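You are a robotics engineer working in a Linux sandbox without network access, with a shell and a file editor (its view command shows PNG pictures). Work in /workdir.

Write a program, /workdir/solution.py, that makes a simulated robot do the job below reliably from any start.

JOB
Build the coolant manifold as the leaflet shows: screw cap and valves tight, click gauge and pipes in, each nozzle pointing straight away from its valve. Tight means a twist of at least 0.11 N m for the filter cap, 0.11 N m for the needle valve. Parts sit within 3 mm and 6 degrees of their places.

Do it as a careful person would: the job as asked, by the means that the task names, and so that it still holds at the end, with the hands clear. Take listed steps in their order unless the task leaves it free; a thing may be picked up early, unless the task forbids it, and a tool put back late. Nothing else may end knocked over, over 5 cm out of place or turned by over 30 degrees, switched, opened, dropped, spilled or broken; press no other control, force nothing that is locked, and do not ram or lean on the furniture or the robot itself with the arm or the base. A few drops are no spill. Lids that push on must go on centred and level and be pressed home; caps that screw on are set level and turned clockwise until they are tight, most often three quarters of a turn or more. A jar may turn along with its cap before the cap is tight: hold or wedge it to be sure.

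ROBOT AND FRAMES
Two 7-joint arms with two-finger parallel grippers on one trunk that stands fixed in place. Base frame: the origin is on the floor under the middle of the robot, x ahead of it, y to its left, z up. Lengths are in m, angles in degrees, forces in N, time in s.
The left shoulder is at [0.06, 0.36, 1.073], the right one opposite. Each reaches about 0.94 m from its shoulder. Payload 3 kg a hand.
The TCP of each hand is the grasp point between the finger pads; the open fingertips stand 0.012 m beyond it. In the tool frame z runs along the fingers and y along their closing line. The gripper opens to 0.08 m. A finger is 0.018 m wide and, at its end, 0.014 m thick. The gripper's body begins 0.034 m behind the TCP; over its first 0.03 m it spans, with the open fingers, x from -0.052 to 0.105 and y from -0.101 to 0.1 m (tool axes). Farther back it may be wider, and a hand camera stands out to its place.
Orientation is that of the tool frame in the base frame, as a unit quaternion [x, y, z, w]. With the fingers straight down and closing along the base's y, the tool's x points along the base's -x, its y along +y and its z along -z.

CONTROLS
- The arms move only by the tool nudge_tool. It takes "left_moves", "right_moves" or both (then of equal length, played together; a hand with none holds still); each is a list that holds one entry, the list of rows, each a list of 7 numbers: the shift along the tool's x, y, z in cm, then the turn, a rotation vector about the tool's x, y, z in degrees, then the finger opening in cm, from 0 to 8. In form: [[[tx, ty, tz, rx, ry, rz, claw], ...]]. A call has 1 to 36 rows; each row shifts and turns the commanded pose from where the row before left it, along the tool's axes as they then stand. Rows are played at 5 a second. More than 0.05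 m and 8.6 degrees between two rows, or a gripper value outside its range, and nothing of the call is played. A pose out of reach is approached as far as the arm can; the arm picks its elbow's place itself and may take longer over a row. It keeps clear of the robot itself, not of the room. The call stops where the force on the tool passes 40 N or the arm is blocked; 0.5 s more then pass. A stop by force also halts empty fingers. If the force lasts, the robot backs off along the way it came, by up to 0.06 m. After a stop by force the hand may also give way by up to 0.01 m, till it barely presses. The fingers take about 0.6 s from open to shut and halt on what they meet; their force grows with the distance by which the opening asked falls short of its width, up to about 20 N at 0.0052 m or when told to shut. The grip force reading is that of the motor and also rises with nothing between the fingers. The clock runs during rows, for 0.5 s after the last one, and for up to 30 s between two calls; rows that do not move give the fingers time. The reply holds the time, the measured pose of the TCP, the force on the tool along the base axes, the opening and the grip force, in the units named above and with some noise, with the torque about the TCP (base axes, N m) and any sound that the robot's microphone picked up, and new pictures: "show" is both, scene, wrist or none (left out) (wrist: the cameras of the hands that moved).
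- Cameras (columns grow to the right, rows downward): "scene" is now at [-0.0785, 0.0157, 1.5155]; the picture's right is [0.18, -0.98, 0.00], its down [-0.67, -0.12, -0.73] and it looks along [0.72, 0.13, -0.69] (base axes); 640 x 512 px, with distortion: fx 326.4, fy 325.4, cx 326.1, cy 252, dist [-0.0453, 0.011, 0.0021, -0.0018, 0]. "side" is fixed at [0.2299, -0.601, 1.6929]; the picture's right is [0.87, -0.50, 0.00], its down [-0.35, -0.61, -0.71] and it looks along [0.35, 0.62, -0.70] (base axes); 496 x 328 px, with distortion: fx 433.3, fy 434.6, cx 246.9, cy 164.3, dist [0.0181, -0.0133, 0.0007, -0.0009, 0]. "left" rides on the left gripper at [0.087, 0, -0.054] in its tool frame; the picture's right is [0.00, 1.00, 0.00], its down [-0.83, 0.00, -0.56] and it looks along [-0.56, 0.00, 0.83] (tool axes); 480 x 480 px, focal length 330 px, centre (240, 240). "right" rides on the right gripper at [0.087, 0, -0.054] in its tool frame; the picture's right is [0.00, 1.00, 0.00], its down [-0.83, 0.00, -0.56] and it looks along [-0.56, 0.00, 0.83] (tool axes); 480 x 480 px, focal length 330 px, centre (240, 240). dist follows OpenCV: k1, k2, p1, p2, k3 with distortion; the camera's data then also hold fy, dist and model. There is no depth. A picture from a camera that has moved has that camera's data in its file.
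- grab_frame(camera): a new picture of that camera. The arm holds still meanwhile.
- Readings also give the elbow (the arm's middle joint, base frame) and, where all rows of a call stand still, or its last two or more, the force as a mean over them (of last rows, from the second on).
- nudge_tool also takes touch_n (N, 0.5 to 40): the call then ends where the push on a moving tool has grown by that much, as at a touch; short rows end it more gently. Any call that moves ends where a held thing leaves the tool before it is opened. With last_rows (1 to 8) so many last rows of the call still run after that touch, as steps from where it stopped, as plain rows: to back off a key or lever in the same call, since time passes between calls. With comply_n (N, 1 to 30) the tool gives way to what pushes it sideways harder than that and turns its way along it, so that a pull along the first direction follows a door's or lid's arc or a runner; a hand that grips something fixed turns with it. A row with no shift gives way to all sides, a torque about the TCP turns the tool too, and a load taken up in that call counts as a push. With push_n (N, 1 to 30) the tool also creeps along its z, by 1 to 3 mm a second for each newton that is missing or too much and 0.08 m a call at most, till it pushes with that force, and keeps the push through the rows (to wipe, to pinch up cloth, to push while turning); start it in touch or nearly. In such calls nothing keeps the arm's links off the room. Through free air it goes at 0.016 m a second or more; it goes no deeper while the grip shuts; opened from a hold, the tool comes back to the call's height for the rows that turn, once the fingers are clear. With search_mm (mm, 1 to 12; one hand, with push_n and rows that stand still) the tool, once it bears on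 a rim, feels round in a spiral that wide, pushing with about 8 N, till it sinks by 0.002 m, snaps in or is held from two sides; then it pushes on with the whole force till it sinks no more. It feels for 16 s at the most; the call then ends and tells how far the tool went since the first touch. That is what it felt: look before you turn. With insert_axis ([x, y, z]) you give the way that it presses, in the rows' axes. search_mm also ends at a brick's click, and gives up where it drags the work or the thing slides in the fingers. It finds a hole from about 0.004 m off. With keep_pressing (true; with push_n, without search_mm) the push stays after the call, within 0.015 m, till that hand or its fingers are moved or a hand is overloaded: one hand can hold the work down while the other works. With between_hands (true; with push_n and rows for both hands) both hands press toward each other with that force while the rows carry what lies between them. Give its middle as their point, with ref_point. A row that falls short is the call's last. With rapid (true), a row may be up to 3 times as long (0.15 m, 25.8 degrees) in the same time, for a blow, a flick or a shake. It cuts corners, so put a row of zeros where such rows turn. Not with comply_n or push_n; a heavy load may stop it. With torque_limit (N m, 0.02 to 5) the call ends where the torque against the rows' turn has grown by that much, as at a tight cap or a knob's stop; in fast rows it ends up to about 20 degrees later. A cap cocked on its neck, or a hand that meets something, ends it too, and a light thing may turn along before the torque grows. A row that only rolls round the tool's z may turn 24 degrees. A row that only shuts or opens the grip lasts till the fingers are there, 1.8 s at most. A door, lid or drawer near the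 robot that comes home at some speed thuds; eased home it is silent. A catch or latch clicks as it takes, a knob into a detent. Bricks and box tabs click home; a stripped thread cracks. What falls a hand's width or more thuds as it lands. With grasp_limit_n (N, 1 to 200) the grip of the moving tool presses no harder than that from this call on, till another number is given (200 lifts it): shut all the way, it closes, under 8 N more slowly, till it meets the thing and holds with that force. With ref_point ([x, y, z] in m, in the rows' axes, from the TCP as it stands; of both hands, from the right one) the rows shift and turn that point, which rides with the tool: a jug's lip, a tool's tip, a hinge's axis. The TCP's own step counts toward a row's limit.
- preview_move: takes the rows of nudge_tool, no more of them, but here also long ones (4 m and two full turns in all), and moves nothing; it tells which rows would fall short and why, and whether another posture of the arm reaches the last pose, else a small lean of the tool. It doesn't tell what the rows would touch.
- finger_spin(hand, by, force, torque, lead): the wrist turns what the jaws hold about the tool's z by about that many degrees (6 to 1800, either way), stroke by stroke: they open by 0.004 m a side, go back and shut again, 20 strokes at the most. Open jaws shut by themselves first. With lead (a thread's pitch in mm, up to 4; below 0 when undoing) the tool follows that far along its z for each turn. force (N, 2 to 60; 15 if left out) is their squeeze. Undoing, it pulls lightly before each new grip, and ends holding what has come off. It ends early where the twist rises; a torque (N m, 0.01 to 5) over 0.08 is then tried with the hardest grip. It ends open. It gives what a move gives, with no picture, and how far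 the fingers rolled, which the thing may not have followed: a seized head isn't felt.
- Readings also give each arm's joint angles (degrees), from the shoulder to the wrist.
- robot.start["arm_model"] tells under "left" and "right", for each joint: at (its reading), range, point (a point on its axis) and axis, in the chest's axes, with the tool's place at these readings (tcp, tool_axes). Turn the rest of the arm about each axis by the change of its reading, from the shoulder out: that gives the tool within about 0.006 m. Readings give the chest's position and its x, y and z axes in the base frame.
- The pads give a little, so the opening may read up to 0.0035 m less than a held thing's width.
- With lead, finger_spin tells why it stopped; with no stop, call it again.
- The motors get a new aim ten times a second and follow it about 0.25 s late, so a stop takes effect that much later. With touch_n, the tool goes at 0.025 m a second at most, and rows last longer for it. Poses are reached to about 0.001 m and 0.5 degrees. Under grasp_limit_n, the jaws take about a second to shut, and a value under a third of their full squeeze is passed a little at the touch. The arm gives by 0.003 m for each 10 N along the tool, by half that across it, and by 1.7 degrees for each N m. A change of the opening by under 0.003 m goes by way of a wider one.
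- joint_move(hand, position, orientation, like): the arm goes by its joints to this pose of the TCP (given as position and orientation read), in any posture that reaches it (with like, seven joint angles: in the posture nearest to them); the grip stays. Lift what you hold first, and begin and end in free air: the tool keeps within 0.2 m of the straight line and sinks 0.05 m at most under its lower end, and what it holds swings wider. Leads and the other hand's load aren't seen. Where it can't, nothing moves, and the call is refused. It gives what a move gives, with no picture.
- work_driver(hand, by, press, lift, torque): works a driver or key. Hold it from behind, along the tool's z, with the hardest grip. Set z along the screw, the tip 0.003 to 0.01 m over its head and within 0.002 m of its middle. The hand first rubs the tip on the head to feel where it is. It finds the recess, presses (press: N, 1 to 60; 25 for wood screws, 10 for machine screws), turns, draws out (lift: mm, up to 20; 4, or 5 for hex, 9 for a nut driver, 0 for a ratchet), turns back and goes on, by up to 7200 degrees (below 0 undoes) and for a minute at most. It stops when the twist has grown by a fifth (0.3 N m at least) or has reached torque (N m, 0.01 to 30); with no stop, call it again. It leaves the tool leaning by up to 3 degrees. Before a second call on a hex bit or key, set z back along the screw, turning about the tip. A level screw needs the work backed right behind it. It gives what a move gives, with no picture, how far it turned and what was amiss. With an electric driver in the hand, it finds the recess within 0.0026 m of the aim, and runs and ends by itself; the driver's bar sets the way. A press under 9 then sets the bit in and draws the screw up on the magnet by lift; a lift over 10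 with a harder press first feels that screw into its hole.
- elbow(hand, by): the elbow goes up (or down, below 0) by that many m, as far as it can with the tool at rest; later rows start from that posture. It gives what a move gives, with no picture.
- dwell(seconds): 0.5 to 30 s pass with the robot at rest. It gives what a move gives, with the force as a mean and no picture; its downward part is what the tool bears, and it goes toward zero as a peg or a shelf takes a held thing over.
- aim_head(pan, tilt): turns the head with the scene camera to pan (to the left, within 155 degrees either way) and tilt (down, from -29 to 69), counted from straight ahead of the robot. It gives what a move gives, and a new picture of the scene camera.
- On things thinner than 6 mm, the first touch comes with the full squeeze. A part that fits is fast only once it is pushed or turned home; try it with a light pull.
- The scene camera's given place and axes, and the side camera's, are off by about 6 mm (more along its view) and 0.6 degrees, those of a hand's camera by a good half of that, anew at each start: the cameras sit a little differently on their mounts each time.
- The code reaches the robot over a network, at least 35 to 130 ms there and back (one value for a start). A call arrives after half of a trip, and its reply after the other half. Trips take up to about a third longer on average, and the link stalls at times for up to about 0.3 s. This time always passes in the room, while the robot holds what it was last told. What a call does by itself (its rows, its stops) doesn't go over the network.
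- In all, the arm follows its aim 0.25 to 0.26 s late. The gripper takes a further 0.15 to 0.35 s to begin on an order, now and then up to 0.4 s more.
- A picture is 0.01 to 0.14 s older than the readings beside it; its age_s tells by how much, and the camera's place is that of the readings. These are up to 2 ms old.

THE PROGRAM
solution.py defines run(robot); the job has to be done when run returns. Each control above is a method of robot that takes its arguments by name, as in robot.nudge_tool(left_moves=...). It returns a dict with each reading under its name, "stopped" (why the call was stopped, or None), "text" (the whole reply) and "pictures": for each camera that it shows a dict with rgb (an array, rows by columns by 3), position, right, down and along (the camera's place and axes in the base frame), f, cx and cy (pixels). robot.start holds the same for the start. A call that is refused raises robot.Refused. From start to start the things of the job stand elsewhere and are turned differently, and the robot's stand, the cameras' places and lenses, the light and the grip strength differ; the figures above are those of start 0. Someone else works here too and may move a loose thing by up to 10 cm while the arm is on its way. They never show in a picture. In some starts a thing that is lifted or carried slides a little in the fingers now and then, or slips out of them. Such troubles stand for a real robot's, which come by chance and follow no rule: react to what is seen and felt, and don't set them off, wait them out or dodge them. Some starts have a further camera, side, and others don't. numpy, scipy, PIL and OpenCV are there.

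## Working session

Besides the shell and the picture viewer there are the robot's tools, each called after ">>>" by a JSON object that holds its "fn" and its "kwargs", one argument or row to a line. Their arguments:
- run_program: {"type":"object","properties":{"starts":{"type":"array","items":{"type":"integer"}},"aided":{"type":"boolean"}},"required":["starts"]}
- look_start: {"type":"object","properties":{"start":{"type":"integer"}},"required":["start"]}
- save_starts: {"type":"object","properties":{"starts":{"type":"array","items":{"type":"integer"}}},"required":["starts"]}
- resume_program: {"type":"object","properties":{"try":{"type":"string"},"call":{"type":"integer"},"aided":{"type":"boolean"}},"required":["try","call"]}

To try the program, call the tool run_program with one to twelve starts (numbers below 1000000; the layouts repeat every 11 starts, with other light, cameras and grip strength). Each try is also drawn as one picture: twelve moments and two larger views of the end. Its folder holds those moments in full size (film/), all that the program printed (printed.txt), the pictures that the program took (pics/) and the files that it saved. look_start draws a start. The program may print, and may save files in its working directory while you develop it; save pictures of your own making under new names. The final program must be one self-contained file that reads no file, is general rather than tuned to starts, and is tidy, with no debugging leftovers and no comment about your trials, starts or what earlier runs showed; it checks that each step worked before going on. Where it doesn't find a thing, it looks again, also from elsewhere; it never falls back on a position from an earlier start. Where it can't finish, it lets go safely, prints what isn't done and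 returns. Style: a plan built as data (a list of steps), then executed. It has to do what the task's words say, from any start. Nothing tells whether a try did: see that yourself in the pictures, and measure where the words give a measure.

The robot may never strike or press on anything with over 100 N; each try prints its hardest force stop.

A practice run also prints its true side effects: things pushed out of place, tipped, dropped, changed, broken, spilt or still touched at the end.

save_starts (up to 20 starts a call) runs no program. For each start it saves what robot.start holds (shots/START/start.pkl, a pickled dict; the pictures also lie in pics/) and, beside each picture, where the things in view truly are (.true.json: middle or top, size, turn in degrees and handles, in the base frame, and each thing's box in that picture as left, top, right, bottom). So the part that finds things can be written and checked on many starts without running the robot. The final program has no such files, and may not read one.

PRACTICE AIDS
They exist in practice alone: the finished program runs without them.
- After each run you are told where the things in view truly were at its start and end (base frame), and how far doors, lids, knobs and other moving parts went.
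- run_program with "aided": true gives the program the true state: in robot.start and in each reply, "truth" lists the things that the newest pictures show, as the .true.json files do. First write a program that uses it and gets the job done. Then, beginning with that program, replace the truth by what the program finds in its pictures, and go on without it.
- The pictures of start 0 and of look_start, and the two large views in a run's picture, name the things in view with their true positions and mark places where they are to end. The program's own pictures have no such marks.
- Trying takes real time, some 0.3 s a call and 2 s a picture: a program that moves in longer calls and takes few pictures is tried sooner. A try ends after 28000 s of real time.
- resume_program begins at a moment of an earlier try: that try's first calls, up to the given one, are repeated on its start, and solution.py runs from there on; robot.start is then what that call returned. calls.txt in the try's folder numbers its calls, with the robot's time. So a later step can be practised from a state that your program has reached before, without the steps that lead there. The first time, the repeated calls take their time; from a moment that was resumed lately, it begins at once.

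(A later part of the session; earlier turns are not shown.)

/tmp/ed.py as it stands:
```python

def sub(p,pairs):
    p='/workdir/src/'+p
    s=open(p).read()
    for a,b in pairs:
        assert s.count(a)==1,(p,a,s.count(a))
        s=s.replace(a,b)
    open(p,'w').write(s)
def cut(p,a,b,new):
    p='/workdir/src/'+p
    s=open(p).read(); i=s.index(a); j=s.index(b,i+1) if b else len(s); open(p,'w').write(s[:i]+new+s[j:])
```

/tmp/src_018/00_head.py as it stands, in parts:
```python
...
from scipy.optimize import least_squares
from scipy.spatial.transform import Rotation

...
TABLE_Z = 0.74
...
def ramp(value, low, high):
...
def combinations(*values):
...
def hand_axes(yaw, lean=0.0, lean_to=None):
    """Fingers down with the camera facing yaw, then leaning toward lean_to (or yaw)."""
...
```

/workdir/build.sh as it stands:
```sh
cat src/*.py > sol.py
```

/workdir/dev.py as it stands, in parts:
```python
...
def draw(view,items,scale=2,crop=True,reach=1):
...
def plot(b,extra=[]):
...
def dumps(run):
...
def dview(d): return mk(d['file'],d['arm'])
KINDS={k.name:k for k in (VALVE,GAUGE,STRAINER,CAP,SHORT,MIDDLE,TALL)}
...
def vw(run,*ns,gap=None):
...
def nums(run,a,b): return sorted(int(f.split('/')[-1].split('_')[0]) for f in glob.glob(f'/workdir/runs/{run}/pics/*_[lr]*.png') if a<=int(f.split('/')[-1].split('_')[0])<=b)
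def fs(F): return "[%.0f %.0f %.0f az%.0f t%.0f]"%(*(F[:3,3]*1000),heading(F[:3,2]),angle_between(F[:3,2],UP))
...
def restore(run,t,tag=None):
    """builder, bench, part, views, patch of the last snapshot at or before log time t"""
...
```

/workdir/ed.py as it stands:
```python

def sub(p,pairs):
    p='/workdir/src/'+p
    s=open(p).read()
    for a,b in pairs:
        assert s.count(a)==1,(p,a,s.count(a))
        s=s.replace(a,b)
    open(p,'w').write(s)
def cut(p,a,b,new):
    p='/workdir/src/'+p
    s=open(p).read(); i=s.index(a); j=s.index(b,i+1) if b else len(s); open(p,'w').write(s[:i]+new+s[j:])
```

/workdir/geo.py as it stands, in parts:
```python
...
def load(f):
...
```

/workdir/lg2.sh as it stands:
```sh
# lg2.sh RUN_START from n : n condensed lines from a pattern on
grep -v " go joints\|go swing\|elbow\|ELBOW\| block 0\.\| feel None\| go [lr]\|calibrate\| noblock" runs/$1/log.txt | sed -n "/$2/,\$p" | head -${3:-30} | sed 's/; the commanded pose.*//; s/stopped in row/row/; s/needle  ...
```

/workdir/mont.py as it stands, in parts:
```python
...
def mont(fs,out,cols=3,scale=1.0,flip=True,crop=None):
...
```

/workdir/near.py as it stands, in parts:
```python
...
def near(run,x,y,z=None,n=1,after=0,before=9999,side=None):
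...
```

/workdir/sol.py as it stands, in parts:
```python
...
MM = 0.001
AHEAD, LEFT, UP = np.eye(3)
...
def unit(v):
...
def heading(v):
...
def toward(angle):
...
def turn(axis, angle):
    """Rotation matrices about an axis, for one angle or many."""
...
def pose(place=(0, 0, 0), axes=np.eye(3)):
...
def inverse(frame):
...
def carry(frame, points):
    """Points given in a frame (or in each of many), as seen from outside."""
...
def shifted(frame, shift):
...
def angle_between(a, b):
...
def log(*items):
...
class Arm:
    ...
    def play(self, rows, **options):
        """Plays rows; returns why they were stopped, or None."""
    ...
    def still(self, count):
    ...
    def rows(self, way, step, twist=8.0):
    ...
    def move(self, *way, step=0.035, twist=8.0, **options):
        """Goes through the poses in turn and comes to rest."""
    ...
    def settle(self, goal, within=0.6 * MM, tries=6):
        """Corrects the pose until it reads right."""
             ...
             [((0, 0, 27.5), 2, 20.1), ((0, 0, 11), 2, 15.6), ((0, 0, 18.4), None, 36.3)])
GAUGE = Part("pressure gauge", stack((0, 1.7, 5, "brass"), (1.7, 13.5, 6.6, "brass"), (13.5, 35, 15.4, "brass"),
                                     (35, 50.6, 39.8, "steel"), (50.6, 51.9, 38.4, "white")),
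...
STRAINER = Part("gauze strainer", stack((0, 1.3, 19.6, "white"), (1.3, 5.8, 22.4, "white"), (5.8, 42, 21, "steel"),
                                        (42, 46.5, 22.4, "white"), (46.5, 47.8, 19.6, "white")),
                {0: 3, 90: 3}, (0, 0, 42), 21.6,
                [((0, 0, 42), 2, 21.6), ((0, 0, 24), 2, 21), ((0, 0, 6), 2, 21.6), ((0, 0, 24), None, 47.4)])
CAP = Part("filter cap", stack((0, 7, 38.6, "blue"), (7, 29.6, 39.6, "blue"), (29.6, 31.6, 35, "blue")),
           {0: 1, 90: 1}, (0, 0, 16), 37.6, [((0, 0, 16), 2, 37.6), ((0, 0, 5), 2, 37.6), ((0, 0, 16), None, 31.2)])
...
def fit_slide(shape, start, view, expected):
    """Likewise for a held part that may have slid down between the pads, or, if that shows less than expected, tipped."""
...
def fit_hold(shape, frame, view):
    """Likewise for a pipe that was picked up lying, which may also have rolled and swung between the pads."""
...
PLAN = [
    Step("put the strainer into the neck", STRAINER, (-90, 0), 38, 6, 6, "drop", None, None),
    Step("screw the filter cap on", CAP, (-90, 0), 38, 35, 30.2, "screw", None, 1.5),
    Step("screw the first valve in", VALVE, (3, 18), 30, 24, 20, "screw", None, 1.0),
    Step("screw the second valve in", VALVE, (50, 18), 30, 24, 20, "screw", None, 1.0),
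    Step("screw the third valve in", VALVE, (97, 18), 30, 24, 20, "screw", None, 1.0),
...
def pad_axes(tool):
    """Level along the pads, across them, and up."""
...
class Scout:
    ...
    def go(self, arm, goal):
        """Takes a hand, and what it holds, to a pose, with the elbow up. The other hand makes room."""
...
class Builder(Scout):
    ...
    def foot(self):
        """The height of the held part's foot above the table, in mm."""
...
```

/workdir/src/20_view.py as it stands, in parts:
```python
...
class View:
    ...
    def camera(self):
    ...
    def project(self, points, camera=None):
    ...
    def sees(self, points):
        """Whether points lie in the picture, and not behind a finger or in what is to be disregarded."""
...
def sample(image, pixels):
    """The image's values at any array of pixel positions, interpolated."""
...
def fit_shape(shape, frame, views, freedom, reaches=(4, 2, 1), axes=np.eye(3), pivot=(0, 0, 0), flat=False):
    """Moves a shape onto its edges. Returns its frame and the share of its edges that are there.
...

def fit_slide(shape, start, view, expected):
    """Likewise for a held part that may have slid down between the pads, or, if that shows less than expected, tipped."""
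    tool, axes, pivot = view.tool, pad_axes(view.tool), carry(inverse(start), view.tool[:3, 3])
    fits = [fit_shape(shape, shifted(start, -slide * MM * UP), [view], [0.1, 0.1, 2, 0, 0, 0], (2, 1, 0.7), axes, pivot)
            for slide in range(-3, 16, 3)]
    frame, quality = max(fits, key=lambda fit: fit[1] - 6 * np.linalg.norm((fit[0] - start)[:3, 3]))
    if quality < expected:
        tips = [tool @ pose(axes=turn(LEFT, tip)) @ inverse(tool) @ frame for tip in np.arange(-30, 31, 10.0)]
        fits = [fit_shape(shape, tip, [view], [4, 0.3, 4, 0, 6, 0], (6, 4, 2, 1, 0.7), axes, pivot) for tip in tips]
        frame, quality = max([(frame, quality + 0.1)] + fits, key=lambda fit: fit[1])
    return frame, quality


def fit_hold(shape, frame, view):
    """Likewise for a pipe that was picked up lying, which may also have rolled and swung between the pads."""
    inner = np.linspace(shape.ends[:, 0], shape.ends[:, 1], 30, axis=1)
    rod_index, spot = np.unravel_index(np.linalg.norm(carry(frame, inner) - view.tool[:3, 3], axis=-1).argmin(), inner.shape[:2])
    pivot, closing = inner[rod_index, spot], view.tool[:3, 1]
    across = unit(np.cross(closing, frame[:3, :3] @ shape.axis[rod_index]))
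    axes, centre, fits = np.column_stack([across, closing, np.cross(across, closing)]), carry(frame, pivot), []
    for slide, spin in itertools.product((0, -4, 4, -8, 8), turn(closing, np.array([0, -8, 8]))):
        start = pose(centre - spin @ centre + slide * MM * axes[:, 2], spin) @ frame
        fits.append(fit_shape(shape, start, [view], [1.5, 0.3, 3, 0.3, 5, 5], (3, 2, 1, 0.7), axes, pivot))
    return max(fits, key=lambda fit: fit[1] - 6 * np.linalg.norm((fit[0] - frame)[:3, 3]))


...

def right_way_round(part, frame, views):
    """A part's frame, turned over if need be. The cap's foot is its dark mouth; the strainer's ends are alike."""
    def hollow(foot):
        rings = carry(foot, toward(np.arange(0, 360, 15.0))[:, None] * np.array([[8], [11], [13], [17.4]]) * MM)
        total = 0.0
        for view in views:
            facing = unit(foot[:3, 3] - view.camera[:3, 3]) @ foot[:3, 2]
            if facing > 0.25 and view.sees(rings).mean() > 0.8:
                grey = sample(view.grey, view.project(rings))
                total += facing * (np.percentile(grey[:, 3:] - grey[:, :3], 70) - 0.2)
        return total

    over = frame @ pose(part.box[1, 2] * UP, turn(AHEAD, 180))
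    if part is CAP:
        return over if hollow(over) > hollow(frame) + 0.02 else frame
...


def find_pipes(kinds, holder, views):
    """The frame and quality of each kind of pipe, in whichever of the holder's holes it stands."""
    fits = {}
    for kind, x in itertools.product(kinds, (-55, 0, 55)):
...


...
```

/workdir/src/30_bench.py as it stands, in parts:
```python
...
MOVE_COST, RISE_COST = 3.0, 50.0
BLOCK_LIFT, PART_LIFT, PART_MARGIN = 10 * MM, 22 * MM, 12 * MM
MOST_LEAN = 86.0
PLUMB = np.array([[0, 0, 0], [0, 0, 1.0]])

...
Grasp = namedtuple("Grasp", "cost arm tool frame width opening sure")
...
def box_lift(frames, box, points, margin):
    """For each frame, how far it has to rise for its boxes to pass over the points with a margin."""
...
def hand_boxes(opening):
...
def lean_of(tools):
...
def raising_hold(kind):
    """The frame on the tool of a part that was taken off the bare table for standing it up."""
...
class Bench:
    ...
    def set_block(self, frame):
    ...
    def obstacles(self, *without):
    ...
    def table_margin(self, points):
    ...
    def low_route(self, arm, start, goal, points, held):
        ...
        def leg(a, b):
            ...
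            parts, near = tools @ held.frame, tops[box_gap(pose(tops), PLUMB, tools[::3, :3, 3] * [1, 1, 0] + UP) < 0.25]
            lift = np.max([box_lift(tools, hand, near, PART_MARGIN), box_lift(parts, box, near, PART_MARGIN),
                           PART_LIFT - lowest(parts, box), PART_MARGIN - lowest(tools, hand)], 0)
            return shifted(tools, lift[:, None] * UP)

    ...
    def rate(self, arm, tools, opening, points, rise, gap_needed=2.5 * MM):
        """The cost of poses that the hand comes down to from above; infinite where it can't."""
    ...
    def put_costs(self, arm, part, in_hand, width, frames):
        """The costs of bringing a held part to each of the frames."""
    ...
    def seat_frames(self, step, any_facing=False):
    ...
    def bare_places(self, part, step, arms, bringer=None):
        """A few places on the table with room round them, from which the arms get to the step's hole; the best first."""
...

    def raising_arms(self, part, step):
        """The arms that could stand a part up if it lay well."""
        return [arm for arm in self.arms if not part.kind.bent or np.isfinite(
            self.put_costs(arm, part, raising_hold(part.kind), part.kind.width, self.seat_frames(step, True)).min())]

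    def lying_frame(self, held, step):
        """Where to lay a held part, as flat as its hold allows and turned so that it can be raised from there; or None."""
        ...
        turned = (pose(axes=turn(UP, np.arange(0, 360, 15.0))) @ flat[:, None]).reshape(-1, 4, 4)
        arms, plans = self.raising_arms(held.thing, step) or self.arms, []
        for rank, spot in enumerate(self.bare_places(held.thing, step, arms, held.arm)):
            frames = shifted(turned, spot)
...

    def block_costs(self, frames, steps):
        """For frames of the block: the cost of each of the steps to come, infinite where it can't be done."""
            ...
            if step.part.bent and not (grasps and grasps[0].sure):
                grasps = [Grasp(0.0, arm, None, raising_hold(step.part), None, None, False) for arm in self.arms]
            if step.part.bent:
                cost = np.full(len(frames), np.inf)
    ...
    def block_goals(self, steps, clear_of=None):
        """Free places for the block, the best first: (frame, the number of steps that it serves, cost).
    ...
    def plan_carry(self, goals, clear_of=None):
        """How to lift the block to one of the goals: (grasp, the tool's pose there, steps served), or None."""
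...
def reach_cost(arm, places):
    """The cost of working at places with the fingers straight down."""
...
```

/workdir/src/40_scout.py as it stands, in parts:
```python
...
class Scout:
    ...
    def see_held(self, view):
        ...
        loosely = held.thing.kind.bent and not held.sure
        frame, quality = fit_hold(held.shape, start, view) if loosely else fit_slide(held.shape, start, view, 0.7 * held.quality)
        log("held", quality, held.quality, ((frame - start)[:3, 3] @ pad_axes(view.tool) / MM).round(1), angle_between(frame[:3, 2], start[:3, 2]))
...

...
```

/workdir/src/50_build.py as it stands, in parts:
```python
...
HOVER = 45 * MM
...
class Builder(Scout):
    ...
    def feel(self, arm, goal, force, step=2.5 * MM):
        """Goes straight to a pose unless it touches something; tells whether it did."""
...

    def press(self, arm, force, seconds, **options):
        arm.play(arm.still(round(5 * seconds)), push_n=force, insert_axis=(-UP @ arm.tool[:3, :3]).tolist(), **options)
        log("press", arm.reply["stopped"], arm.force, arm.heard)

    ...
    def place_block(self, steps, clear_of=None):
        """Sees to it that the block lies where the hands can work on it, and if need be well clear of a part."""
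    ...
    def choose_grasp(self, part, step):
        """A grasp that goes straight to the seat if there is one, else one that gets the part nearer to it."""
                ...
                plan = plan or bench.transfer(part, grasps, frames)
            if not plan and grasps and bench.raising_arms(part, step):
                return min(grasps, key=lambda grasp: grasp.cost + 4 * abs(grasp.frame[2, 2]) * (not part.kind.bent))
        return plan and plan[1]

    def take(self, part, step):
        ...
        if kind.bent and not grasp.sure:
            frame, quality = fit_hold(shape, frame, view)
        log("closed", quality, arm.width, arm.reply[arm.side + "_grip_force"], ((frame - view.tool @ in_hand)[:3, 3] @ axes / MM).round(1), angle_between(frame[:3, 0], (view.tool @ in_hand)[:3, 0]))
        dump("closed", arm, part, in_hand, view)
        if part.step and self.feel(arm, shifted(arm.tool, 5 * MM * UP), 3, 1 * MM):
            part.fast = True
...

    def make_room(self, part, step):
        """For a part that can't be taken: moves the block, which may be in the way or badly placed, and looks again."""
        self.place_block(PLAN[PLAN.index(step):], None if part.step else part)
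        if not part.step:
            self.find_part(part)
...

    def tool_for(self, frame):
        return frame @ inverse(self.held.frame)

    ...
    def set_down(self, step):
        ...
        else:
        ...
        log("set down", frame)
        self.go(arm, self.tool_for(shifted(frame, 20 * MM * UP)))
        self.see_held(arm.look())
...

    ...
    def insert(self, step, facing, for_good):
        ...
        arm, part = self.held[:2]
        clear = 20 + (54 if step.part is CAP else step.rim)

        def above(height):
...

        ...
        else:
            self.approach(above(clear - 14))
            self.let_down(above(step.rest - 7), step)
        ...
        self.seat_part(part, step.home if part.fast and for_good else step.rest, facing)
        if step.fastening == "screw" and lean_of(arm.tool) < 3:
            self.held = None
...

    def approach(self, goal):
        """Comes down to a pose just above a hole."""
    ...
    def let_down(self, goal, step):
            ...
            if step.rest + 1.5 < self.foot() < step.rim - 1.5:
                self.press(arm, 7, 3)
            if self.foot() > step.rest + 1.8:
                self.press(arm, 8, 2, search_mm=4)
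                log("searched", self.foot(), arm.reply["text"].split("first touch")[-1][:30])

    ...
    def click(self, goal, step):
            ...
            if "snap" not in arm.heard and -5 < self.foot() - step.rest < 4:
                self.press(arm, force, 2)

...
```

```bash
cd /workdir; cat src/10_arm.py; grep -n "force on the tool\|passed" runs/019_start73/calls.txt | cut -c1-200 | head -3;  head -c 600 runs/019_start73/calls.txt
```

```text
# ---------------------------------------------------------------- the arms

CAMERA_MOUNT = pose([0.087, 0, -0.054], np.array([[0, -0.8264, -0.5631], [1, 0, 0], [0, -0.5631, 0.8264]]))
OPEN = 80 * MM


class Kinematics:
    """Tells which poses an arm reaches with its elbow up, and how easily."""

    def __init__(self, start, side):
        model = start["arm_model"][side]
        chest = pose(start["chest position"], np.array(start["chest axes"]).T)
        self.rest = np.array(model["at"], float)
        self.limits = np.array(model["range"], float)
        self.points = carry(chest, model["point"])
        self.axes = unit(model["axis"]) @ chest[:3, :3].T
        u, _, v = np.linalg.svd(np.array(model["tool_axes"]).T)
        self.tool = chest @ pose(model["tcp"], u @ v)
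        self.shoulder = self.points[0]
        self.roll_sign = np.sign(self.axes[6, 2])

    def bearing(self, place):
        return heading(place - self.shoulder)

    def forward(self, joints):
        frame = pose(np.zeros((len(joints), 3)))
        points, axes = [], []
        for point, axis, change in zip(self.points, self.axes, (joints - self.rest).T):
            points.append(carry(frame, point))
            axes.append(frame[:, :3, :3] @ axis)
            spin = turn(axis, change)
            frame = frame @ pose(point - spin @ point, spin)
        return frame @ self.tool, np.stack(points, 1), np.stack(axes, 1)

    def roll(self, yaw, place):
        """The yaw with the whole turns that the wrist's range asks for."""
        middle = self.bearing(place) + self.roll_sign * self.limits[6].mean()
        return middle + wrap(yaw - middle)

    def solve(self, goals):
        """Joint angles for each goal, and whether they reach it."""
        place = goals[:, :3, 3]
        bearing = self.bearing(place)
        level = swing(goals[:, :3, 2], -UP) @ goals[:, :3, :3]
        joints = np.tile([0.0, 30.0, 0.0, 100.0, 0.0, 50.0, 0.0], (len(goals), 1))
        joints[:, 0] = bearing * np.sign(self.axes[0, 2])
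        joints[:, 6] = self.roll_sign * (self.roll(heading(-level[:, :, 0]), place) - bearing)
        ease = np.array([1.0, 1.0, 0.3, 1.0, 1.0, 1.0, 1.0])
        for _ in range(25):
            joints = np.clip(joints, self.limits[:, 0] + 3, self.limits[:, 1] - 3)
            tool, points, axes = self.forward(joints)
            twist = Rotation.from_matrix(goals[:, :3, :3] @ np.swapaxes(tool[:, :3, :3], 1, 2)).as_rotvec()
            miss = np.concatenate([place - tool[:, :3, 3], 0.3 * twist], 1)
            jac = np.concatenate([np.cross(axes, tool[:, None, :3, 3] - points), 0.3 * axes], 2)
            weighted = jac * ease[:, None]
            step = weighted @ np.linalg.solve(np.swapaxes(jac, 1, 2) @ weighted + 2e-4 * np.eye(6), miss[..., None])
            step = np.degrees(step[..., 0])
            joints = joints + step / np.maximum(1, np.abs(step).max(1, keepdims=True) / 20)
        return joints, np.linalg.norm(miss, axis=1) < 1 * MM, points

    def strain(self, goals, room_needed=6.0):
        """0 for an easy pose, about 1 near a limit or with the elbow over the shoulder, infinite out of reach."""
        goals = np.asarray(goals).reshape(-1, 4, 4)
        strain = np.full(len(goals), np.inf)
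        off_wrist = goals[:, :3, 3] - 0.207 * goals[:, :3, 2] - self.shoulder
        near = np.flatnonzero(np.linalg.norm(off_wrist, axis=1) < 0.81)
        if len(near):
            joints, reached, points = self.solve(goals[near])
            room = np.minimum(joints - self.limits[:, 0], self.limits[:, 1] - joints)
            stretch = np.linalg.norm(points[:, 4] - self.shoulder, axis=1)
            cost = (np.clip(1 - room / 30, 0, 1) ** 2).sum(1) + np.clip((stretch - 0.66) / 0.05, 0, None) ** 2
            cost += (joints[:, 2] / 90) ** 2 + (joints[:, 4] / 90) ** 2 + 1.5 * ramp(joints[:, 1], 14, 2) ** 2
            strain[near] = np.where(reached & (stretch < 0.711) & (room.min(1) > room_needed), cost, np.inf)
        return strain


class Arm:
    """Moves one hand and keeps track of its readings."""

    def __init__(self, robot, side):
        self.robot, self.side = robot, side
        self.model = Kinematics(robot.start, side)
        self.mount = CAMERA_MOUNT.copy()
        self.opening = OPEN
        self.heard = ""
        self.missed = []
        self.note(robot.start)

    def note(self, reply):
        side = self.side
        self.reply = reply
        self.tool = pose(reply[side + "_position"], Rotation.from_quat(reply[side + "_orientation"]).as_matrix())
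        self.width, self.joints = reply[side + "_width"], np.array(reply[side + "_joint angles"])
        self.force = np.array(reply.get(side + "_mean force", reply[side + "_force"]))
        self.heard += " " + str(reply.get("heard", ""))
        return reply

    def shape(self):
        """The arm's links, thick enough to cover them in a picture."""
        joints = self.model.forward(self.joints[None])[1][0]
        points = np.array([joints[0] - 0.33 * UP, *joints[[0, 2, 3, 4, 6]], self.tool[:3, 3]]) / MM
        return Shape([rod(start, end, 190, "white") for start, end in zip(points, points[1:])])

    def play(self, rows, **options):
        """Plays rows; returns why they were stopped, or None."""
        for first in range(0, len(rows), 36):
            reply = self.note(self.robot.nudge_tool(**{self.side + "_moves": [rows[first:first + 36]]}, **options))
            if reply["stopped"]:
                return reply["stopped"]
            if self.side + " hand out of reach" in reply["text"]:
                log("REACH", self.joints.round(), self.model.solve(self.tool[None])[0][0].round(), reply["text"].split("out of reach")[1][:200])
                self.missed.append(self.tool)
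                return "out of reach"
        return None

    def still(self, count):
        return [[0.0] * 6 + [float(self.opening * 100)] for _ in range(count)]

    def between(self, start, goal, step, twist=8.0):
        """Poses on the straight way to the goal, rolling the way round that the wrist allows."""
        (lean0, yaw0), (lean1, yaw1) = split_axes(start), split_axes(goal)
        roll = self.model.roll(yaw1, goal[:3, 3]) - self.model.roll(yaw0, start[:3, 3])
        if abs(wrap(roll)) < 12:
            roll = wrap(roll)
        span = math.hypot(np.degrees(np.linalg.norm(lean1 - lean0)), roll)
        count = max(1, math.ceil(np.linalg.norm(goal[:3, 3] - start[:3, 3]) / step), math.ceil(span * 1.15 / twist))
        share = np.arange(1, count + 1)[:, None] / count
        axes = Rotation.from_rotvec(lean0 + share * (lean1 - lean0)).as_matrix() @ hand_axes(yaw0 + share[:, 0] * roll)
        return pose(start[:3, 3] + share * (goal[:3, 3] - start[:3, 3]), axes)

    def rows(self, way, step, twist=8.0):
        rows, last = [], self.tool
        for goal in way:
            for point in self.between(last, goal, step, twist):
                change = inverse(last) @ point
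                spin = np.degrees(Rotation.from_matrix(change[:3, :3]).as_rotvec())
                rows.append([float(v) for v in (*change[:3, 3] * 100, *spin, self.opening * 100)])
                last = point
        return rows

    def move(self, *way, step=0.035, twist=8.0, **options):
        """Goes through the poses in turn and comes to rest."""
        stopped = self.play(self.rows(way, step, twist) + self.still(2), **options)
        if stopped:
            raise Setback("the %s arm stopped: %s" % (self.side, stopped))

    def settle(self, goal, within=0.6 * MM, tries=6):
        """Corrects the pose until it reads right."""
        for _ in range(tries):
            miss = goal[:3, 3] - self.tool[:3, 3]
            twist = np.degrees(Rotation.from_matrix(goal[:3, :3].T @ self.tool[:3, :3]).magnitude())
            if np.linalg.norm(miss * [1, 1, 0.6]) < within and twist < 0.8:
                return
            self.move(goal, step=0.01)

    def aloft(self, goal, distance):
        """An upright pose high above the table, on the way out to a goal."""
        place = self.model.shoulder + distance * toward(self.model.bearing(goal[:3, 3]))
        return pose(place * [1, 1, 0] + 1.03 * UP, hand_axes(split_axes(goal)[1]))

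    def twist(self, goal):
        """How far the elbow has swung out of its usual place, where that takes reach from a goal."""
        return abs(self.joints[2]) if self.model.solve(goal[None])[0][0, 1] > 12 else 0.0

    def raise_elbow(self):
        self.note(self.robot.elbow(hand=self.side, by=0.15))
        log("ELBOW", self.joints.round(), self.reply["stopped"], self.reply["t"])

    def swing_to(self, goal):
        """Goes through free air by the joints, into the usual posture; where that is refused, in a straight line."""
        try:
            self.note(self.robot.joint_move(hand=self.side, position=goal[:3, 3].tolist(),
                                            orientation=Rotation.from_matrix(goal[:3, :3]).as_quat().tolist(),
                                            like=self.model.solve(goal[None])[0][0].tolist()))
        except self.robot.Refused as why:
            log("REFUSED", why)
            self.move(goal)
        log("   go swing", self.joints.round(), self.reply["stopped"], self.reply["t"])

    def doubt(self, tools):
        """A cost for poses like those at which the arm has fallen short."""
        def cost(off):
            distance = np.linalg.norm(off[:, :3, 3] * [1, 1, 0.4], axis=1)
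            return 1.5 * (distance < 0.01) + 4.0 * (distance < 0.025) * (np.abs(off[:, :3, :3]).max((1, 2)) < 0.3)
        return sum(cost(tools - miss) for miss in self.missed)

    def grip(self, opening):
        self.opening = min(opening, OPEN)
        self.play(self.still(2))
        return self.width

    def look(self):
        return View(self.robot.grab_frame(camera=self.side)["pictures"][self.side], self)


1 3.4 s joint_move
2 5.5 s joint_move
3 6.7 s aim_head
4 12.9 s joint_move
5 15.2 s nudge_tool
6 15.4 s grab_frame
7 18.0 s nudge_tool
8 18.2 s grab_frame
9 20.9 s nudge_tool
10 21.1 s grab_frame
11 23.8 s nudge_tool
12 24.0 s grab_frame
13 26.4 s nudge_tool
14 30.3 s joint_move
15 32.9 s joint_move
16 34.4 s nudge_tool
17 34.6 s grab_frame
18 37.3 s nudge_tool
19 37.5 s grab_frame
20 44.0 s nudge_tool
21 44.3 s grab_frame
22 49.1 s nudge_tool
23 50.4 s elbow
24 50.5 s grab_frame
25 54.5 s nudge_tool
26 55.7 s elbow
27 55.7 s grab_frame
28 59.1 s nudge_tool
29 62.4 s joint_move
30 67.1 s joint
```

```bash
cd /workdir; cat > t8.py <<'E'
from dev import *
run='019_start73'
n=[int(d['file'].split('/')[-1].split('_')[0]) for d in dumps('runs/'+run) if d['tag']=='check' and 'gauge' in d['kind']][-1]
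ns=nums(run,n,n+22); print(ns)
B,b,p,V,pa=restore(run,1560,'put'); print([(h.kind.name,fs(h.frame),heading(h.frame[:3,0])) for h in b.holders])
mont([cv2.resize(v.rgb[::-1,::-1,::-1].copy(),(320,320)) for v in vw(run,*ns[:4])],'/tmp/a.png',4,flip=False)
E
python t8.py
```

```text
[376, 380, 394, 396]
[('pipe holder', '[782 -177 740 az0 t0]', np.float64(53.06422931163066)), ('valve holder', '[765 410 740 az0 t0]', np.float64(89.99255223090655))]
```

View /tmp/a.png

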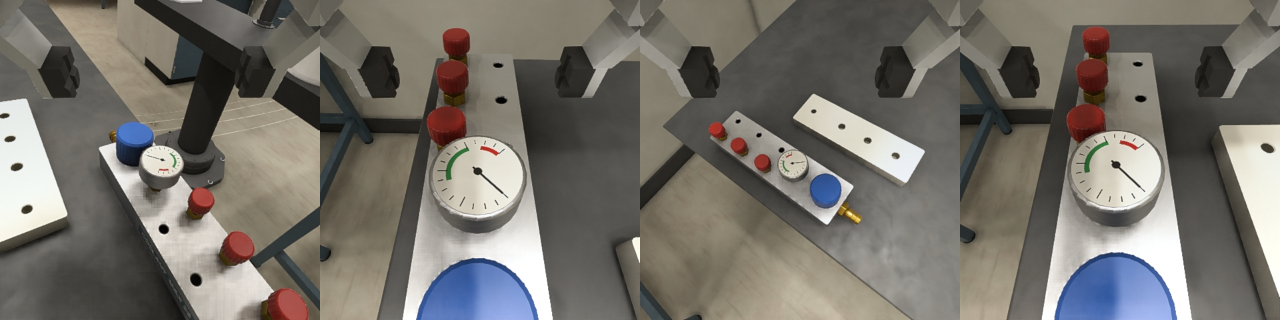

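```bash
cd /workdir; grep -c "held 0 " runs/019*/log.txt | grep -v ":0"; for s in 62 63 65 67 68 69 70 71 72; do grep " held " runs/019_start$s/log.txt | awk '{printf "%.2f/%.2f ",$3,$4}'; echo; done; cat > t8.py <<'E'
from dev import *
ims=[]
for run,k,idx in (('019_start73','pressure gauge',[1,2,3]),('019_start66','filter cap',[4,5,6])):
    D=[d for d in dumps('runs/'+run) if d['kind']==k]
    for i in idx:
        d=D[i]; v=dview(d); im=cv2.resize(v.rgb[::-1,::-1,::-1].copy(),(230,230))
        cv2.putText(im,d['tag']+' '+v.name+' %.2f'%fit_slide(KINDS[k].shape,v.tool@d['frame'],v,.4)[1],(2,12),0,.45,(0,255,255)); ims.append(im)
mont(ims,'/tmp/a.png',6,flip=False)
E
python t8.py
```

```text
0.74/0.68 0.67/0.72 0.67/0.67 0.72/0.77 0.72/0.73 0.72/0.68 0.75/0.80 0.66/0.69 0.71/0.76 0.74/0.72 
0.79/0.84 0.69/0.74 0.72/0.72 0.71/0.66 0.73/0.67 0.82/0.81 0.79/0.85 0.00/0.00 
0.79/0.83 0.43/0.53 0.52/0.62 0.68/0.62 0.74/0.72 0.81/0.77 0.82/0.73 0.57/0.59 0.67/0.68 0.75/0.78 
0.75/0.82 0.76/0.79 0.73/0.65 0.75/0.74 0.71/0.72 0.76/0.79 0.00/0.00 0.56/0.60 0.68/0.73 0.56/0.61 
0.80/0.83 0.64/0.64 0.73/0.72 0.78/0.75 0.76/0.69 0.76/0.78 0.76/0.76 0.63/0.65 0.65/0.67 0.78/0.78 
0.77/0.73 0.57/0.68 0.75/0.63 0.74/0.80 0.74/0.76 0.69/0.80 0.70/0.80 0.71/0.80 0.70/0.80 0.71/0.80 0.74/0.69 0.66/0.66 0.77/0.71 0.73/0.71 0.71/0.71 0.69/0.71 
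0.70/0.72 0.75/0.81 0.77/0.76 0.78/0.76 0.77/0.71 0.79/0.77 0.64/0.64 0.72/0.75 0.67/0.69 
0.69/0.76 0.66/0.77 0.75/0.71 0.73/0.69 0.74/0.70 0.63/0.60 0.69/0.63 0.75/0.65 0.72/0.62 
0.75/0.74 0.68/0.80 0.77/0.72 0.00/0.00 0.75/0.68 0.74/0.72 0.68/0.79 0.69/0.77 0.66/0.67 0.72/0.72 0.73/0.70 
```

View /tmp/a.png

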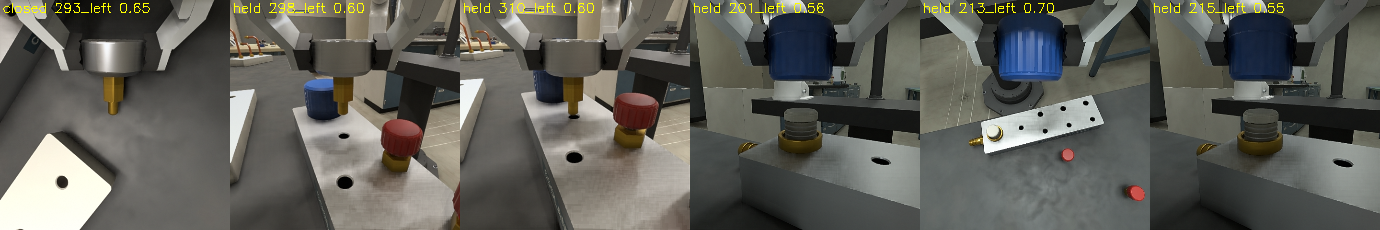

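```bash
cd /workdir; sed -i 's/s\/\\.\[0-9\] \/ \/g/s\/\\([0-9][0-9]\\)\\.[0-9] \/\\1 \/g/' lg2.sh; cat > /tmp/e.py <<'E'
exec(open('/tmp/ed.py').read())
cut('src/20_view.py','def right_way_round','def find_pipes','''def cap_evidence(frame, view):
    """How clearly a picture shows the cap's smooth, hollow end at the frame's foot (above 0) or at its top."""
    eye = carry(inverse(frame), view.camera[:3, 3]) - 16 * MM * UP
    if abs(unit(eye)[2]) > 0.8:
        end = carry(frame, toward(np.arange(0, 360, 10.0))[:, None] * np.arange(2, 16.1, 2)[:, None] * MM + (eye[2] > 0) * CAP.box[1, 2] * UP)
        return -np.sign(eye[2]) * (sample(view.grey, view.project(end)).std() - 0.17) * view.sees(end).all() / 4
    heights = np.array([[3, 4, 5, 6], [26, 27, 28, 29]])[..., None, None] * MM
    bands = carry(frame, toward(heading(eye) + np.arange(-45, 46, 1.5)) * 19.5 * MM + heights * UP)
    grey = sample(view.grey, view.project(bands)).mean(1)
    ribs = (grey - ndimage.gaussian_filter1d(grey, 3, mode="nearest")).std(1)
    return (ribs[1] - ribs[0]) * view.sees(bands).all()


def right_way_round(part, frame, views):
    """A part's frame, turned over if need be. The strainer's ends are alike, so the lower or else the farther is its foot."""
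    over = frame @ pose(part.box[1, 2] * UP, turn(AHEAD, 180))
    if part is CAP:
        return over if sum(cap_evidence(frame, view) for view in views) < -0.012 else frame
    return over if part is STRAINER and frame[:3, 2] @ (UP - 0.3 * unit(frame[:3, 3] * [1, 1, 0])) < -0.05 else frame


''')
E
python /tmp/e.py; sh build.sh; cat > t7.py <<'E'
from dev import *
from near import near
for run,V in pickle.load(open('/tmp/caps.pkl','rb')):
    print(run[-2:],' '.join('%.3f'%cap_evidence(G,vw(run,int(n.split('_')[0]))[0]) for n,G in V))
def test(run,F,n,**k):
    out=[]
    for f in near(run,*(carry(F,[0,0,.016])*1000),n,**k):
        v=vw(run,int(f.split('/')[-1].split('_')[0]))[0]
        G,q=fit_shape(CAP.shape,F,[v],[3,3,0,0,0,0],(4,2,1))
        if q>.55: out.append('%.3f(%.2f)'%(cap_evidence(G,v),unit(v.camera[:3,3]-G[:3,3])[2]))
    print(run[-2:],' '.join(out))
test('019_start66',pose([.647,.034,.772],turn(AHEAD,180)),14,after=303)
for s in range(62,74):
    run='019_start%d'%s; d=[d for d in dumps('runs/'+run) if d['tag']=='closed' and 'cap' in d['kind']][0]
    test(run,d['tool']@d['frame'],5,before=int(d['file'].split('/')[-1].split('_')[0]))
E
OMP_NUM_THREADS=1 python t7.py
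```

```text
Traceback (most recent call last):
  File "/tmp/e.py", line 2, in <module>
    cut('src/20_view.py','def right_way_round','def find_pipes','''def cap_evidence(frame, view):
    ~~~^^^^^^^^^^^^^^^^^^^^^^^^^^^^^^^^^^^^^^^^^^^^^^^^^^^^^^^^^^^^^^^^^^^^^^^^^^^^^^^^^^^^^^^^^^
  File "<string>", line 11, in cut
FileNotFoundError: [Errno 2] No such file or directory: '/workdir/src/src/20_view.py'
Traceback (most recent call last):
  File "/workdir/t7.py", line 4, in <module>
    print(run[-2:],' '.join('%.3f'%cap_evidence(G,vw(run,int(n.split('_')[0]))[0]) for n,G in V))
                   ~~~~~~~~^^^^^^^^^^^^^^^^^^^^^^^^^^^^^^^^^^^^^^^^^^^^^^^^^^^^^^^^^^^^^^^^^^^^^
  File "/workdir/t7.py", line 4, in <genexpr>
    print(run[-2:],' '.join('%.3f'%cap_evidence(G,vw(run,int(n.split('_')[0]))[0]) for n,G in V))
                                   ^^^^^^^^^^^^
NameError: name 'cap_evidence' is not defined
```

```bash
cd /workdir; sed -i "s#'src/20_view.py'#'20_view.py'#" /tmp/e.py; python /tmp/e.py 2>&1 | tail -1; sh build.sh; OMP_NUM_THREADS=1 python t7.py 2>&1 | tail -25
```

```text
44 -0.096 -0.085 -0.007 -0.017 -0.014 -0.026
44 0.027 0.028 0.027 0.000 0.032 0.023 0.029 0.032
46 -0.000 -0.097 -0.030 -0.037 -0.037 -0.042 -0.030
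48 -0.021 0.019 0.031 0.016 0.029 0.020 0.018
49 -0.032 -0.027 -0.078 -0.065 -0.056 -0.023
56 0.034 0.024 0.002 0.018 0.006 0.027 0.037 0.028 0.007 0.018
58 -0.081 -0.063 -0.015 -0.057 -0.023 -0.029 -0.008
66 -0.022 -0.120 -0.087 -0.061 -0.043 -0.052 -0.037 -0.055 -0.039 -0.012 -0.025
66 -0.087 -0.084 -0.020 -0.056 -0.040 -0.062 -0.056 -0.062 -0.074 -0.045
66 -0.119 -0.099 -0.037 -0.035 -0.048 -0.032 -0.052
66 0.011(0.46) 0.070(0.85) 0.042(0.84) 0.074(0.90) 0.066(0.85) 0.077(0.83)
62 0.011(0.81) 0.033(0.89) 0.008(0.52) 0.040(0.98)
63 0.012(0.80) 0.037(0.88) 0.032(0.98) 0.001(0.73)
64 0.006(0.73) 0.034(0.87) 0.009(0.66) 0.011(0.66)
65 0.028(0.80) 0.023(0.89) 0.039(0.86) 0.041(0.87)
66 0.009(0.66) 0.007(0.80) 0.019(0.89) -0.001(0.74) 0.014(0.51)
67 0.001(0.65) 0.015(0.81) 0.033(0.88) 0.040(0.94) 0.041(0.97)
68 0.007(0.64) 0.004(0.81) 0.025(0.88) 0.006(0.70)
69 0.011(0.66) 0.008(0.82) 0.032(0.89) 0.003(0.70)
70 -0.003(0.67) -0.002(0.82) 0.021(0.90) 0.003(0.70) -0.001(0.72)
71 0.003(0.66) 0.005(0.81) 0.034(0.87) 0.004(0.80) -0.001(0.76)
72 0.010(0.63) 0.016(0.80) 0.032(0.88) 0.040(0.92) 0.038(0.96)
73 0.004(0.66) 0.001(0.81) 0.032(0.89) 0.039(0.90) 0.038(0.94)
```

```bash
cd /workdir; cat > /tmp/e.py <<'E'
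exec(open('/tmp/ed.py').read())
cut('20_view.py','def fit_slide','def fit_hold','''def fit_slide(shape, start, view, expected):
    """Likewise for a held part that may have slid down between the pads, or, if that shows less than expected, tipped."""
    axes, centre = pad_axes(view.tool), view.tool[:3, 3]

    def best(slides, tips, freedom, reaches):
        starts = [shifted(pose(centre - spin @ centre, spin) @ start, -slide * MM * UP)
                  for slide in slides for spin in turn(axes[:, 1], np.array(tips))]
        fits = [fit_shape(shape, frame, [view], freedom, reaches, axes, carry(inverse(frame), centre)) for frame in starts]
        return max(fits, key=lambda fit: fit[1] - 6 * np.linalg.norm((fit[0] - start)[:3, 3]))

    frame, quality = best(range(-3, 25, 3), [0], [0.1, 0.1, 2, 0, 0, 0], (2, 1, 0.7))
    if quality < expected:
        tipped = best(range(0, 25, 6), range(-30, 31, 10), [4, 0.3, 4, 0, 6, 0], (6, 4, 2, 1, 0.7))
        frame, quality = tipped if tipped[1] > quality + 0.1 else (frame, quality)
    return frame, quality


''')
E
python /tmp/e.py; sh build.sh; cat > t8.py <<'E'
from dev import *
ims=[]
D=[d for d in dumps('runs/019_start64') if d['kind']=='filter cap'][1:7]
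for d in D:
    v=dview(d); t=time.time(); s=v.tool@D[0]['frame']; F,q=fit_slide(CAP.shape,s,v,.5); print('%.2f'%q,((F-s)[:3,3]@pad_axes(v.tool)/MM).round(1),angle_between(F[:3,2],s[:3,2]).round(),'%.1fs'%(time.time()-t))
    im=draw(v,[(CAP.shape,F)],1,crop=False); im=im[:330,90:390].copy()
    ims.append(cv2.resize(im,(200,220)))
mont(ims,'/tmp/a.png',6,flip=False)
E
OMP_NUM_THREADS=1 python t8.py; grep -h " closed " runs/019*/log.txt | awk '{print $3}' | sort -n | head -12 | tr '\n' ' '
```

```text
0.88 [  5.   -0.  -22.6] 0.0 1.8s
0.86 [ -3.2  -0.2 -22.9] 0.0 2.1s
0.86 [  5.2  -0.1 -22.6] 1.0 2.2s
0.63 [-10.5   0.1 -18.4] 15.0 2.2s
0.76 [ -3.    0.1 -21.3] 14.0 2.1s
0.66 [-10.6   0.  -18.7] 16.0 2.0s
0.483 0.533 0.58 0.587 0.599 0.604 0.612 0.623 0.624 0.624 0.627 0.634 
```

View /tmp/a.png

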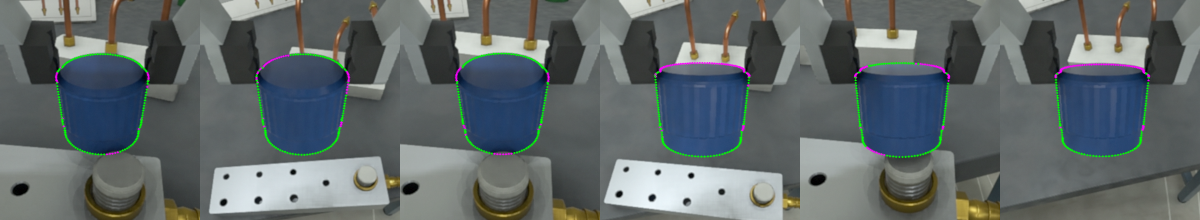

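```bash
cd /workdir; cat > /tmp/e.py <<'E'
exec(open('/tmp/ed.py').read())
sub('30_bench.py',[("BLOCK_LIFT, PART_LIFT, PART_MARGIN = 10 * MM, 22 * MM, 12 * MM\n","BLOCK_LIFT, PART_LIFT, PART_MARGIN = 10 * MM, 22 * MM, 12 * MM\nSLIDE = PART_LIFT + 4 * MM  # how much lower than it was taken a part may come to hang\n"),
("box_lift(parts, box, near, PART_MARGIN),\n","box_lift(parts, box, near, PART_MARGIN) + SLIDE - PART_MARGIN,\n")])
sub('40_scout.py',[("fit_slide(held.shape, start, view, 0.7 * held.quality)","fit_slide(held.shape, start, view, 0.8 * held.quality + 0.1)")])
sub('50_build.py',[("clear = 20 + (54 if step.part is CAP else step.rim)","top = 54 if step.part is CAP else step.rim\n        clear = top + SLIDE / MM"),
("self.approach(above(clear - 14))","self.approach(above(top + 6))"),
('if step.fastening == "screw" and lean_of(arm.tool) < 3:','if step.fastening == "screw" and lean_of(arm.tool) < 3 and carry(self.held.frame, part.kind.grip)[2] < 8 * MM:'),
("self.tool_for(shifted(frame, 20 * MM * UP))","self.tool_for(shifted(frame, SLIDE * UP))"),
("            frame, quality = fit_hold(shape, frame, view)\n","            frame, quality = fit_hold(shape, frame, view)\n        if kind is CAP:\n            frame = right_way_round(kind, frame, [view])\n"),
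])
E
python /tmp/e.py; sh build.sh; cat > t8.py <<'E'
from dev import *
B,b,p,V,pa=restore('019_start73',1864,'put'); h=B.held; step=PLAN[6]
print(h.frame.round(2), fs(b.block.frame), heading(b.block.frame[:3,0]))
arms=b.raising_arms(p,step); print([a.side for a in arms])
print([ (s*1000).round() for s in b.bare_places(p,step,arms or b.arms,h.arm)])
print(b.lying_frame(h,step), fs(b.lying_frame(h,PLAN[0])))
cv2.imwrite('/tmp/a.png',plot(b,[(np.array(list(b.bare_places(p,step,arms or b.arms,h.arm))),(0,255,255))]))
E
OMP_NUM_THREADS=1 python t8.py
```

```text
[[-0.11  0.47  0.88 -0.01]
 [-0.97 -0.25  0.01 -0.  ]
 [ 0.22 -0.85  0.48 -0.  ]
 [ 0.    0.    0.    1.  ]] [687 -12 740 az0 t0] 76.2775850100781
['left']
[]
None [719 -377 759 az-166 t91]Traceback (most recent call last):
  File "/workdir/t8.py", line 7, in <module>
    cv2.imwrite('/tmp/a.png',plot(b,[(np.array(list(b.bare_places(p,step,arms or b.arms,h.arm))),(0,255,255))]))
                             ~~~~^^^^^^^^^^^^^^^^^^^^^^^^^^^^^^^^^^^^^^^^^^^^^^^^^^^^^^^^^^^^^^^^^^^^^^^^^^^^^^
  File "/workdir/dev.py", line 59, in plot
    for P,c in extra: dot(P,c)
                      ~~~^^^^^
  File "/workdir/dev.py", line 57, in dot
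    for x,y,_ in carry(I,P): cv2.circle(im,(int(210-y*333),int(130-x*333)),0,c,-1)
                 ~~~~~^^^^^
  File "/workdir/sol.py", line 73, in carry
    return frame[..., :3, :3] @ points + frame[..., :3, 3]
           ~~~~~~~~~~~~~~~~~~~^~~~~~~~
ValueError: matmul: Input operand 1 has a mismatch in its core dimension 0, with gufunc signature (n?,k),(k,m?)->(n?,m?) (size 0 is different from 3)
```

```bash
cd /workdir; cat > /tmp/e.py <<'E'
exec(open('/tmp/ed.py').read())
sub('30_bench.py',[
("""        arms, plans = self.raising_arms(held.thing, step) or self.arms, []
""","""        arms, plans = self.raising_arms(held.thing, step, held.arm) or [held.arm], []
"""),
('''    def raising_arms(self, part, step):
        """The arms that could stand a part up if it lay well."""
        return [arm for arm in self.arms if not part.kind.bent or np.isfinite(
            self.put_costs(arm, part, raising_hold(part.kind), part.kind.width, self.seat_frames(step, True)).min())]
''','''    def raising_arms(self, part, step, bringer):
        """The arms that could stand a part up once an arm has laid it out for them."""
        return [arm for arm in self.arms if list(self.bare_places(part, step, [arm], bringer)) and (not part.kind.bent or np.isfinite(
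            self.put_costs(arm, part, raising_hold(part.kind), part.kind.width, self.seat_frames(step, True)).min()))]
'''),
("""                grasps = [Grasp(0.0, arm, None, raising_hold(step.part), None, None, False) for arm in self.arms]
""","""                detours = [4.0 * bool(part and np.isinf(reach_cost(arm, part[0].middle))) for arm in self.arms]
                grasps = [Grasp(cost, arm, None, raising_hold(step.part), None, None, False) for arm, cost in zip(self.arms, detours)]
"""),
("""    def block_costs(self, frames, steps):""",'''    def plan_drag(self, part):
        """How a fingertip can draw a part that lies hemmed in into the open: (arm, its pose on the part, shift), or None."""
        points, own = self.obstacles(part), carry(part.frame, part.kind.points)
        shifts = 0.06 * toward(np.arange(0, 360, 15.0))
        track = own + (np.linspace(0, 1, 12)[:, None, None] * shifts)[:, :, None]
        trouble = (4 * ramp(KDTree(points).query(track)[0].min(2), 8 * MM, 0).mean(0)
                   + 6 * ramp(KDTree(points[:, :2]).query(track[-1, ..., :2])[0], 0.07, 0).mean(1)
                   + 6 * ramp(self.table_margin(track[-1]).min(1), 0.06, 0.0))
        spots = carry(part.frame, np.array([point for point, _, _ in part.kind.holds]))
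        index, yaw, lean = combinations(range(len(spots)), np.arange(0, 360, 15.0), (0, -12, 12, -25, 25, -40, 40))
        axes, spots = hand_axes(yaw, lean), spots[index.astype(int)]
        tools = pose(spots - 12 * MM * axes[:, :, 2], axes)
        lifts = box_lift(tools, hand_boxes(0), own, 0.0)
        tools = shifted(tools, lifts[:, None] * UP)
        plans = []
        for arm in self.arms:
            start = self.rate(arm, tools, 0, points, 0.045) + (lean / 25) ** 2 + (spots[:, 2] + 2 * lifts - TABLE_Z) / 0.02
            best = np.argsort(start)[:min(20, np.isfinite(start).sum())]
            for way in np.argsort(trouble)[:6] if len(best) else ():
                cost = start[best] + sum(self.rate(arm, shifted(tools[best], share * shifts[way]), 0, points, 0.0) / 4
                                         for share in (0.25, 0.5, 0.75, 1))
                plans.append((cost.min() + 2 * trouble[way], arm, tools[best[cost.argmin()]], shifts[way]))
        plan = min(plans, key=lambda plan: plan[0], default=[np.inf])
        return plan[1:] if np.isfinite(plan[0]) else None

    def block_costs(self, frames, steps):'''),
])
sub('50_build.py',[
("""            if not plan and grasps and bench.raising_arms(part, step):
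                return min(grasps, key=lambda grasp: grasp.cost + 4 * abs(grasp.frame[2, 2]) * (not part.kind.bent))
""","""            if not plan:
                bringers = [arm for arm in bench.arms if bench.raising_arms(part, step, arm)]
                return min((grasp for grasp in grasps if grasp.arm in bringers), default=None,
                           key=lambda grasp: grasp.cost + 4 * abs(grasp.frame[2, 2]) * (not part.kind.bent))
"""),
('''        """For a part that can't be taken: moves the block, which may be in the way or badly placed, and looks again."""
        self.place_block(PLAN[PLAN.index(step):], None if part.step else part)
''','''        """For a part that can't be taken: draws it into the open, or moves the block, and looks again."""
        hemmed_in = not part.upright and not self.bench.grasps(part, spare=True)
        plan = hemmed_in and self.bench.plan_drag(part)
        if plan:
            self.drag(part, *plan)
        else:
            self.place_block(PLAN[PLAN.index(step):], None if part.step else part)
'''),
("""    def tool_for(self, frame):""",'''    def drag(self, part, arm, tool, shift):
        """Sets the shut fingers' tip on a part and draws it over the table."""
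        log("drag", arm.side, tool, shift)
        arm.opening = 0.0
        self.go(arm, shifted(tool, HOVER * UP))
        arm.settle(shifted(tool, HOVER * UP), 1.2 * MM)
        arm.missed.append(tool)
        if not self.feel(arm, shifted(tool, 8 * MM * UP), 3, 4 * MM) and self.feel(arm, shifted(tool, -6 * MM * UP), 2, 1 * MM):
            self.press(arm, 3, arm.rows([shifted(arm.tool, shift)], 4 * MM))
            part.frame = shifted(part.frame, shift)
        arm.move(shifted(arm.tool, HOVER * UP), step=0.012)

    def tool_for(self, frame):'''),
("""    def press(self, arm, force, seconds, **options):
        arm.play(arm.still(round(5 * seconds)), push_n""","""    def press(self, arm, force, rows, **options):
        arm.play(rows, push_n"""),
("""                self.press(arm, 7, 3)
            if self.foot() > step.rest + 1.8:
                self.press(arm, 8, 2, search_mm=4)""","""                self.press(arm, 7, arm.still(15))
            if self.foot() > step.rest + 1.8:
                self.press(arm, 8, arm.still(10), search_mm=4)"""),
("""                self.press(arm, 7, 3)
            log("down\"""","""                self.press(arm, 7, arm.still(15))
            log("down\""""),
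("self.press(arm, force, 2)","self.press(arm, force, arm.still(10))"),
])
sub('00_head.py',[("from scipy.spatial.transform import Rotation","from scipy.spatial import KDTree\nfrom scipy.spatial.transform import Rotation")])
E
python /tmp/e.py; sh build.sh; cat > t8.py <<'E'
from dev import *
sol.log=lambda *a:None
B,b,p,V,pa=restore('019_start63',1440,'take'); t=time.time()
arm,tool,shift=b.plan_drag(p); print(arm.side,fs(tool),heading(tool[:3,0]),(shift*1000).round(),'%.1fs'%(time.time()-t))
p.frame=shifted(p.frame,shift); print(len(b.grasps(p,spare=True)))
B,b,p,V,pa=restore('019_start73',1851,'take'); t=time.time(); g=B.choose_grasp(p,PLAN[6]); print(g and (g.arm.side,g.cost),'%.1fs'%(time.time()-t))
t=time.time(); goals=b.block_goals(PLAN[6:],p); pl=b.plan_carry(goals,p); print([(fs(f),heading(f[:3,0]).round(),n,round(c,1)) for f,n,c in goals[:3]], pl and fs(pl[1]),'%.1fs'%(time.time()-t))
if pl:
    b.set_block(pl[1]@pl[0].frame); g=B.choose_grasp(p,PLAN[6]); print(fs(b.block.frame),heading(b.block.frame[:3,0]),g and (g.arm.side,g.cost))
E
OMP_NUM_THREADS=1 python t8.py; sed -n 1,60p src/15_shapes.py | grep -n "def \|points" 
```

```text
right [783 -196 834 az30 t168] -150.0 [ 52. -30.   0.] 5.4s
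4
None 2.3s
[('[758 67 740 az0 t0]', np.float64(-164.0), np.int64(3), np.float64(5.7)), ('[758 67 740 az0 t0]', np.float64(-179.0), np.int64(3), np.float64(5.7)), ('[758 67 740 az0 t0]', np.float64(151.0), np.int64(3), np.float64(6.0))] [753 66 767 az0 t180] 25.2s
[758 67 740 az0 t0] -164.00000000000003 ('right', np.float64(7.582726739166777))
15:    def __init__(self, rods=(), marks=()):
23:    def __add__(self, other):
26:    def placed(self, frame):
30:    def above(self, height):
36:    def rims(self, spacing):
45:    def flanks(self, eye, spacing):
58:    def cast(self, eye, rays):
```

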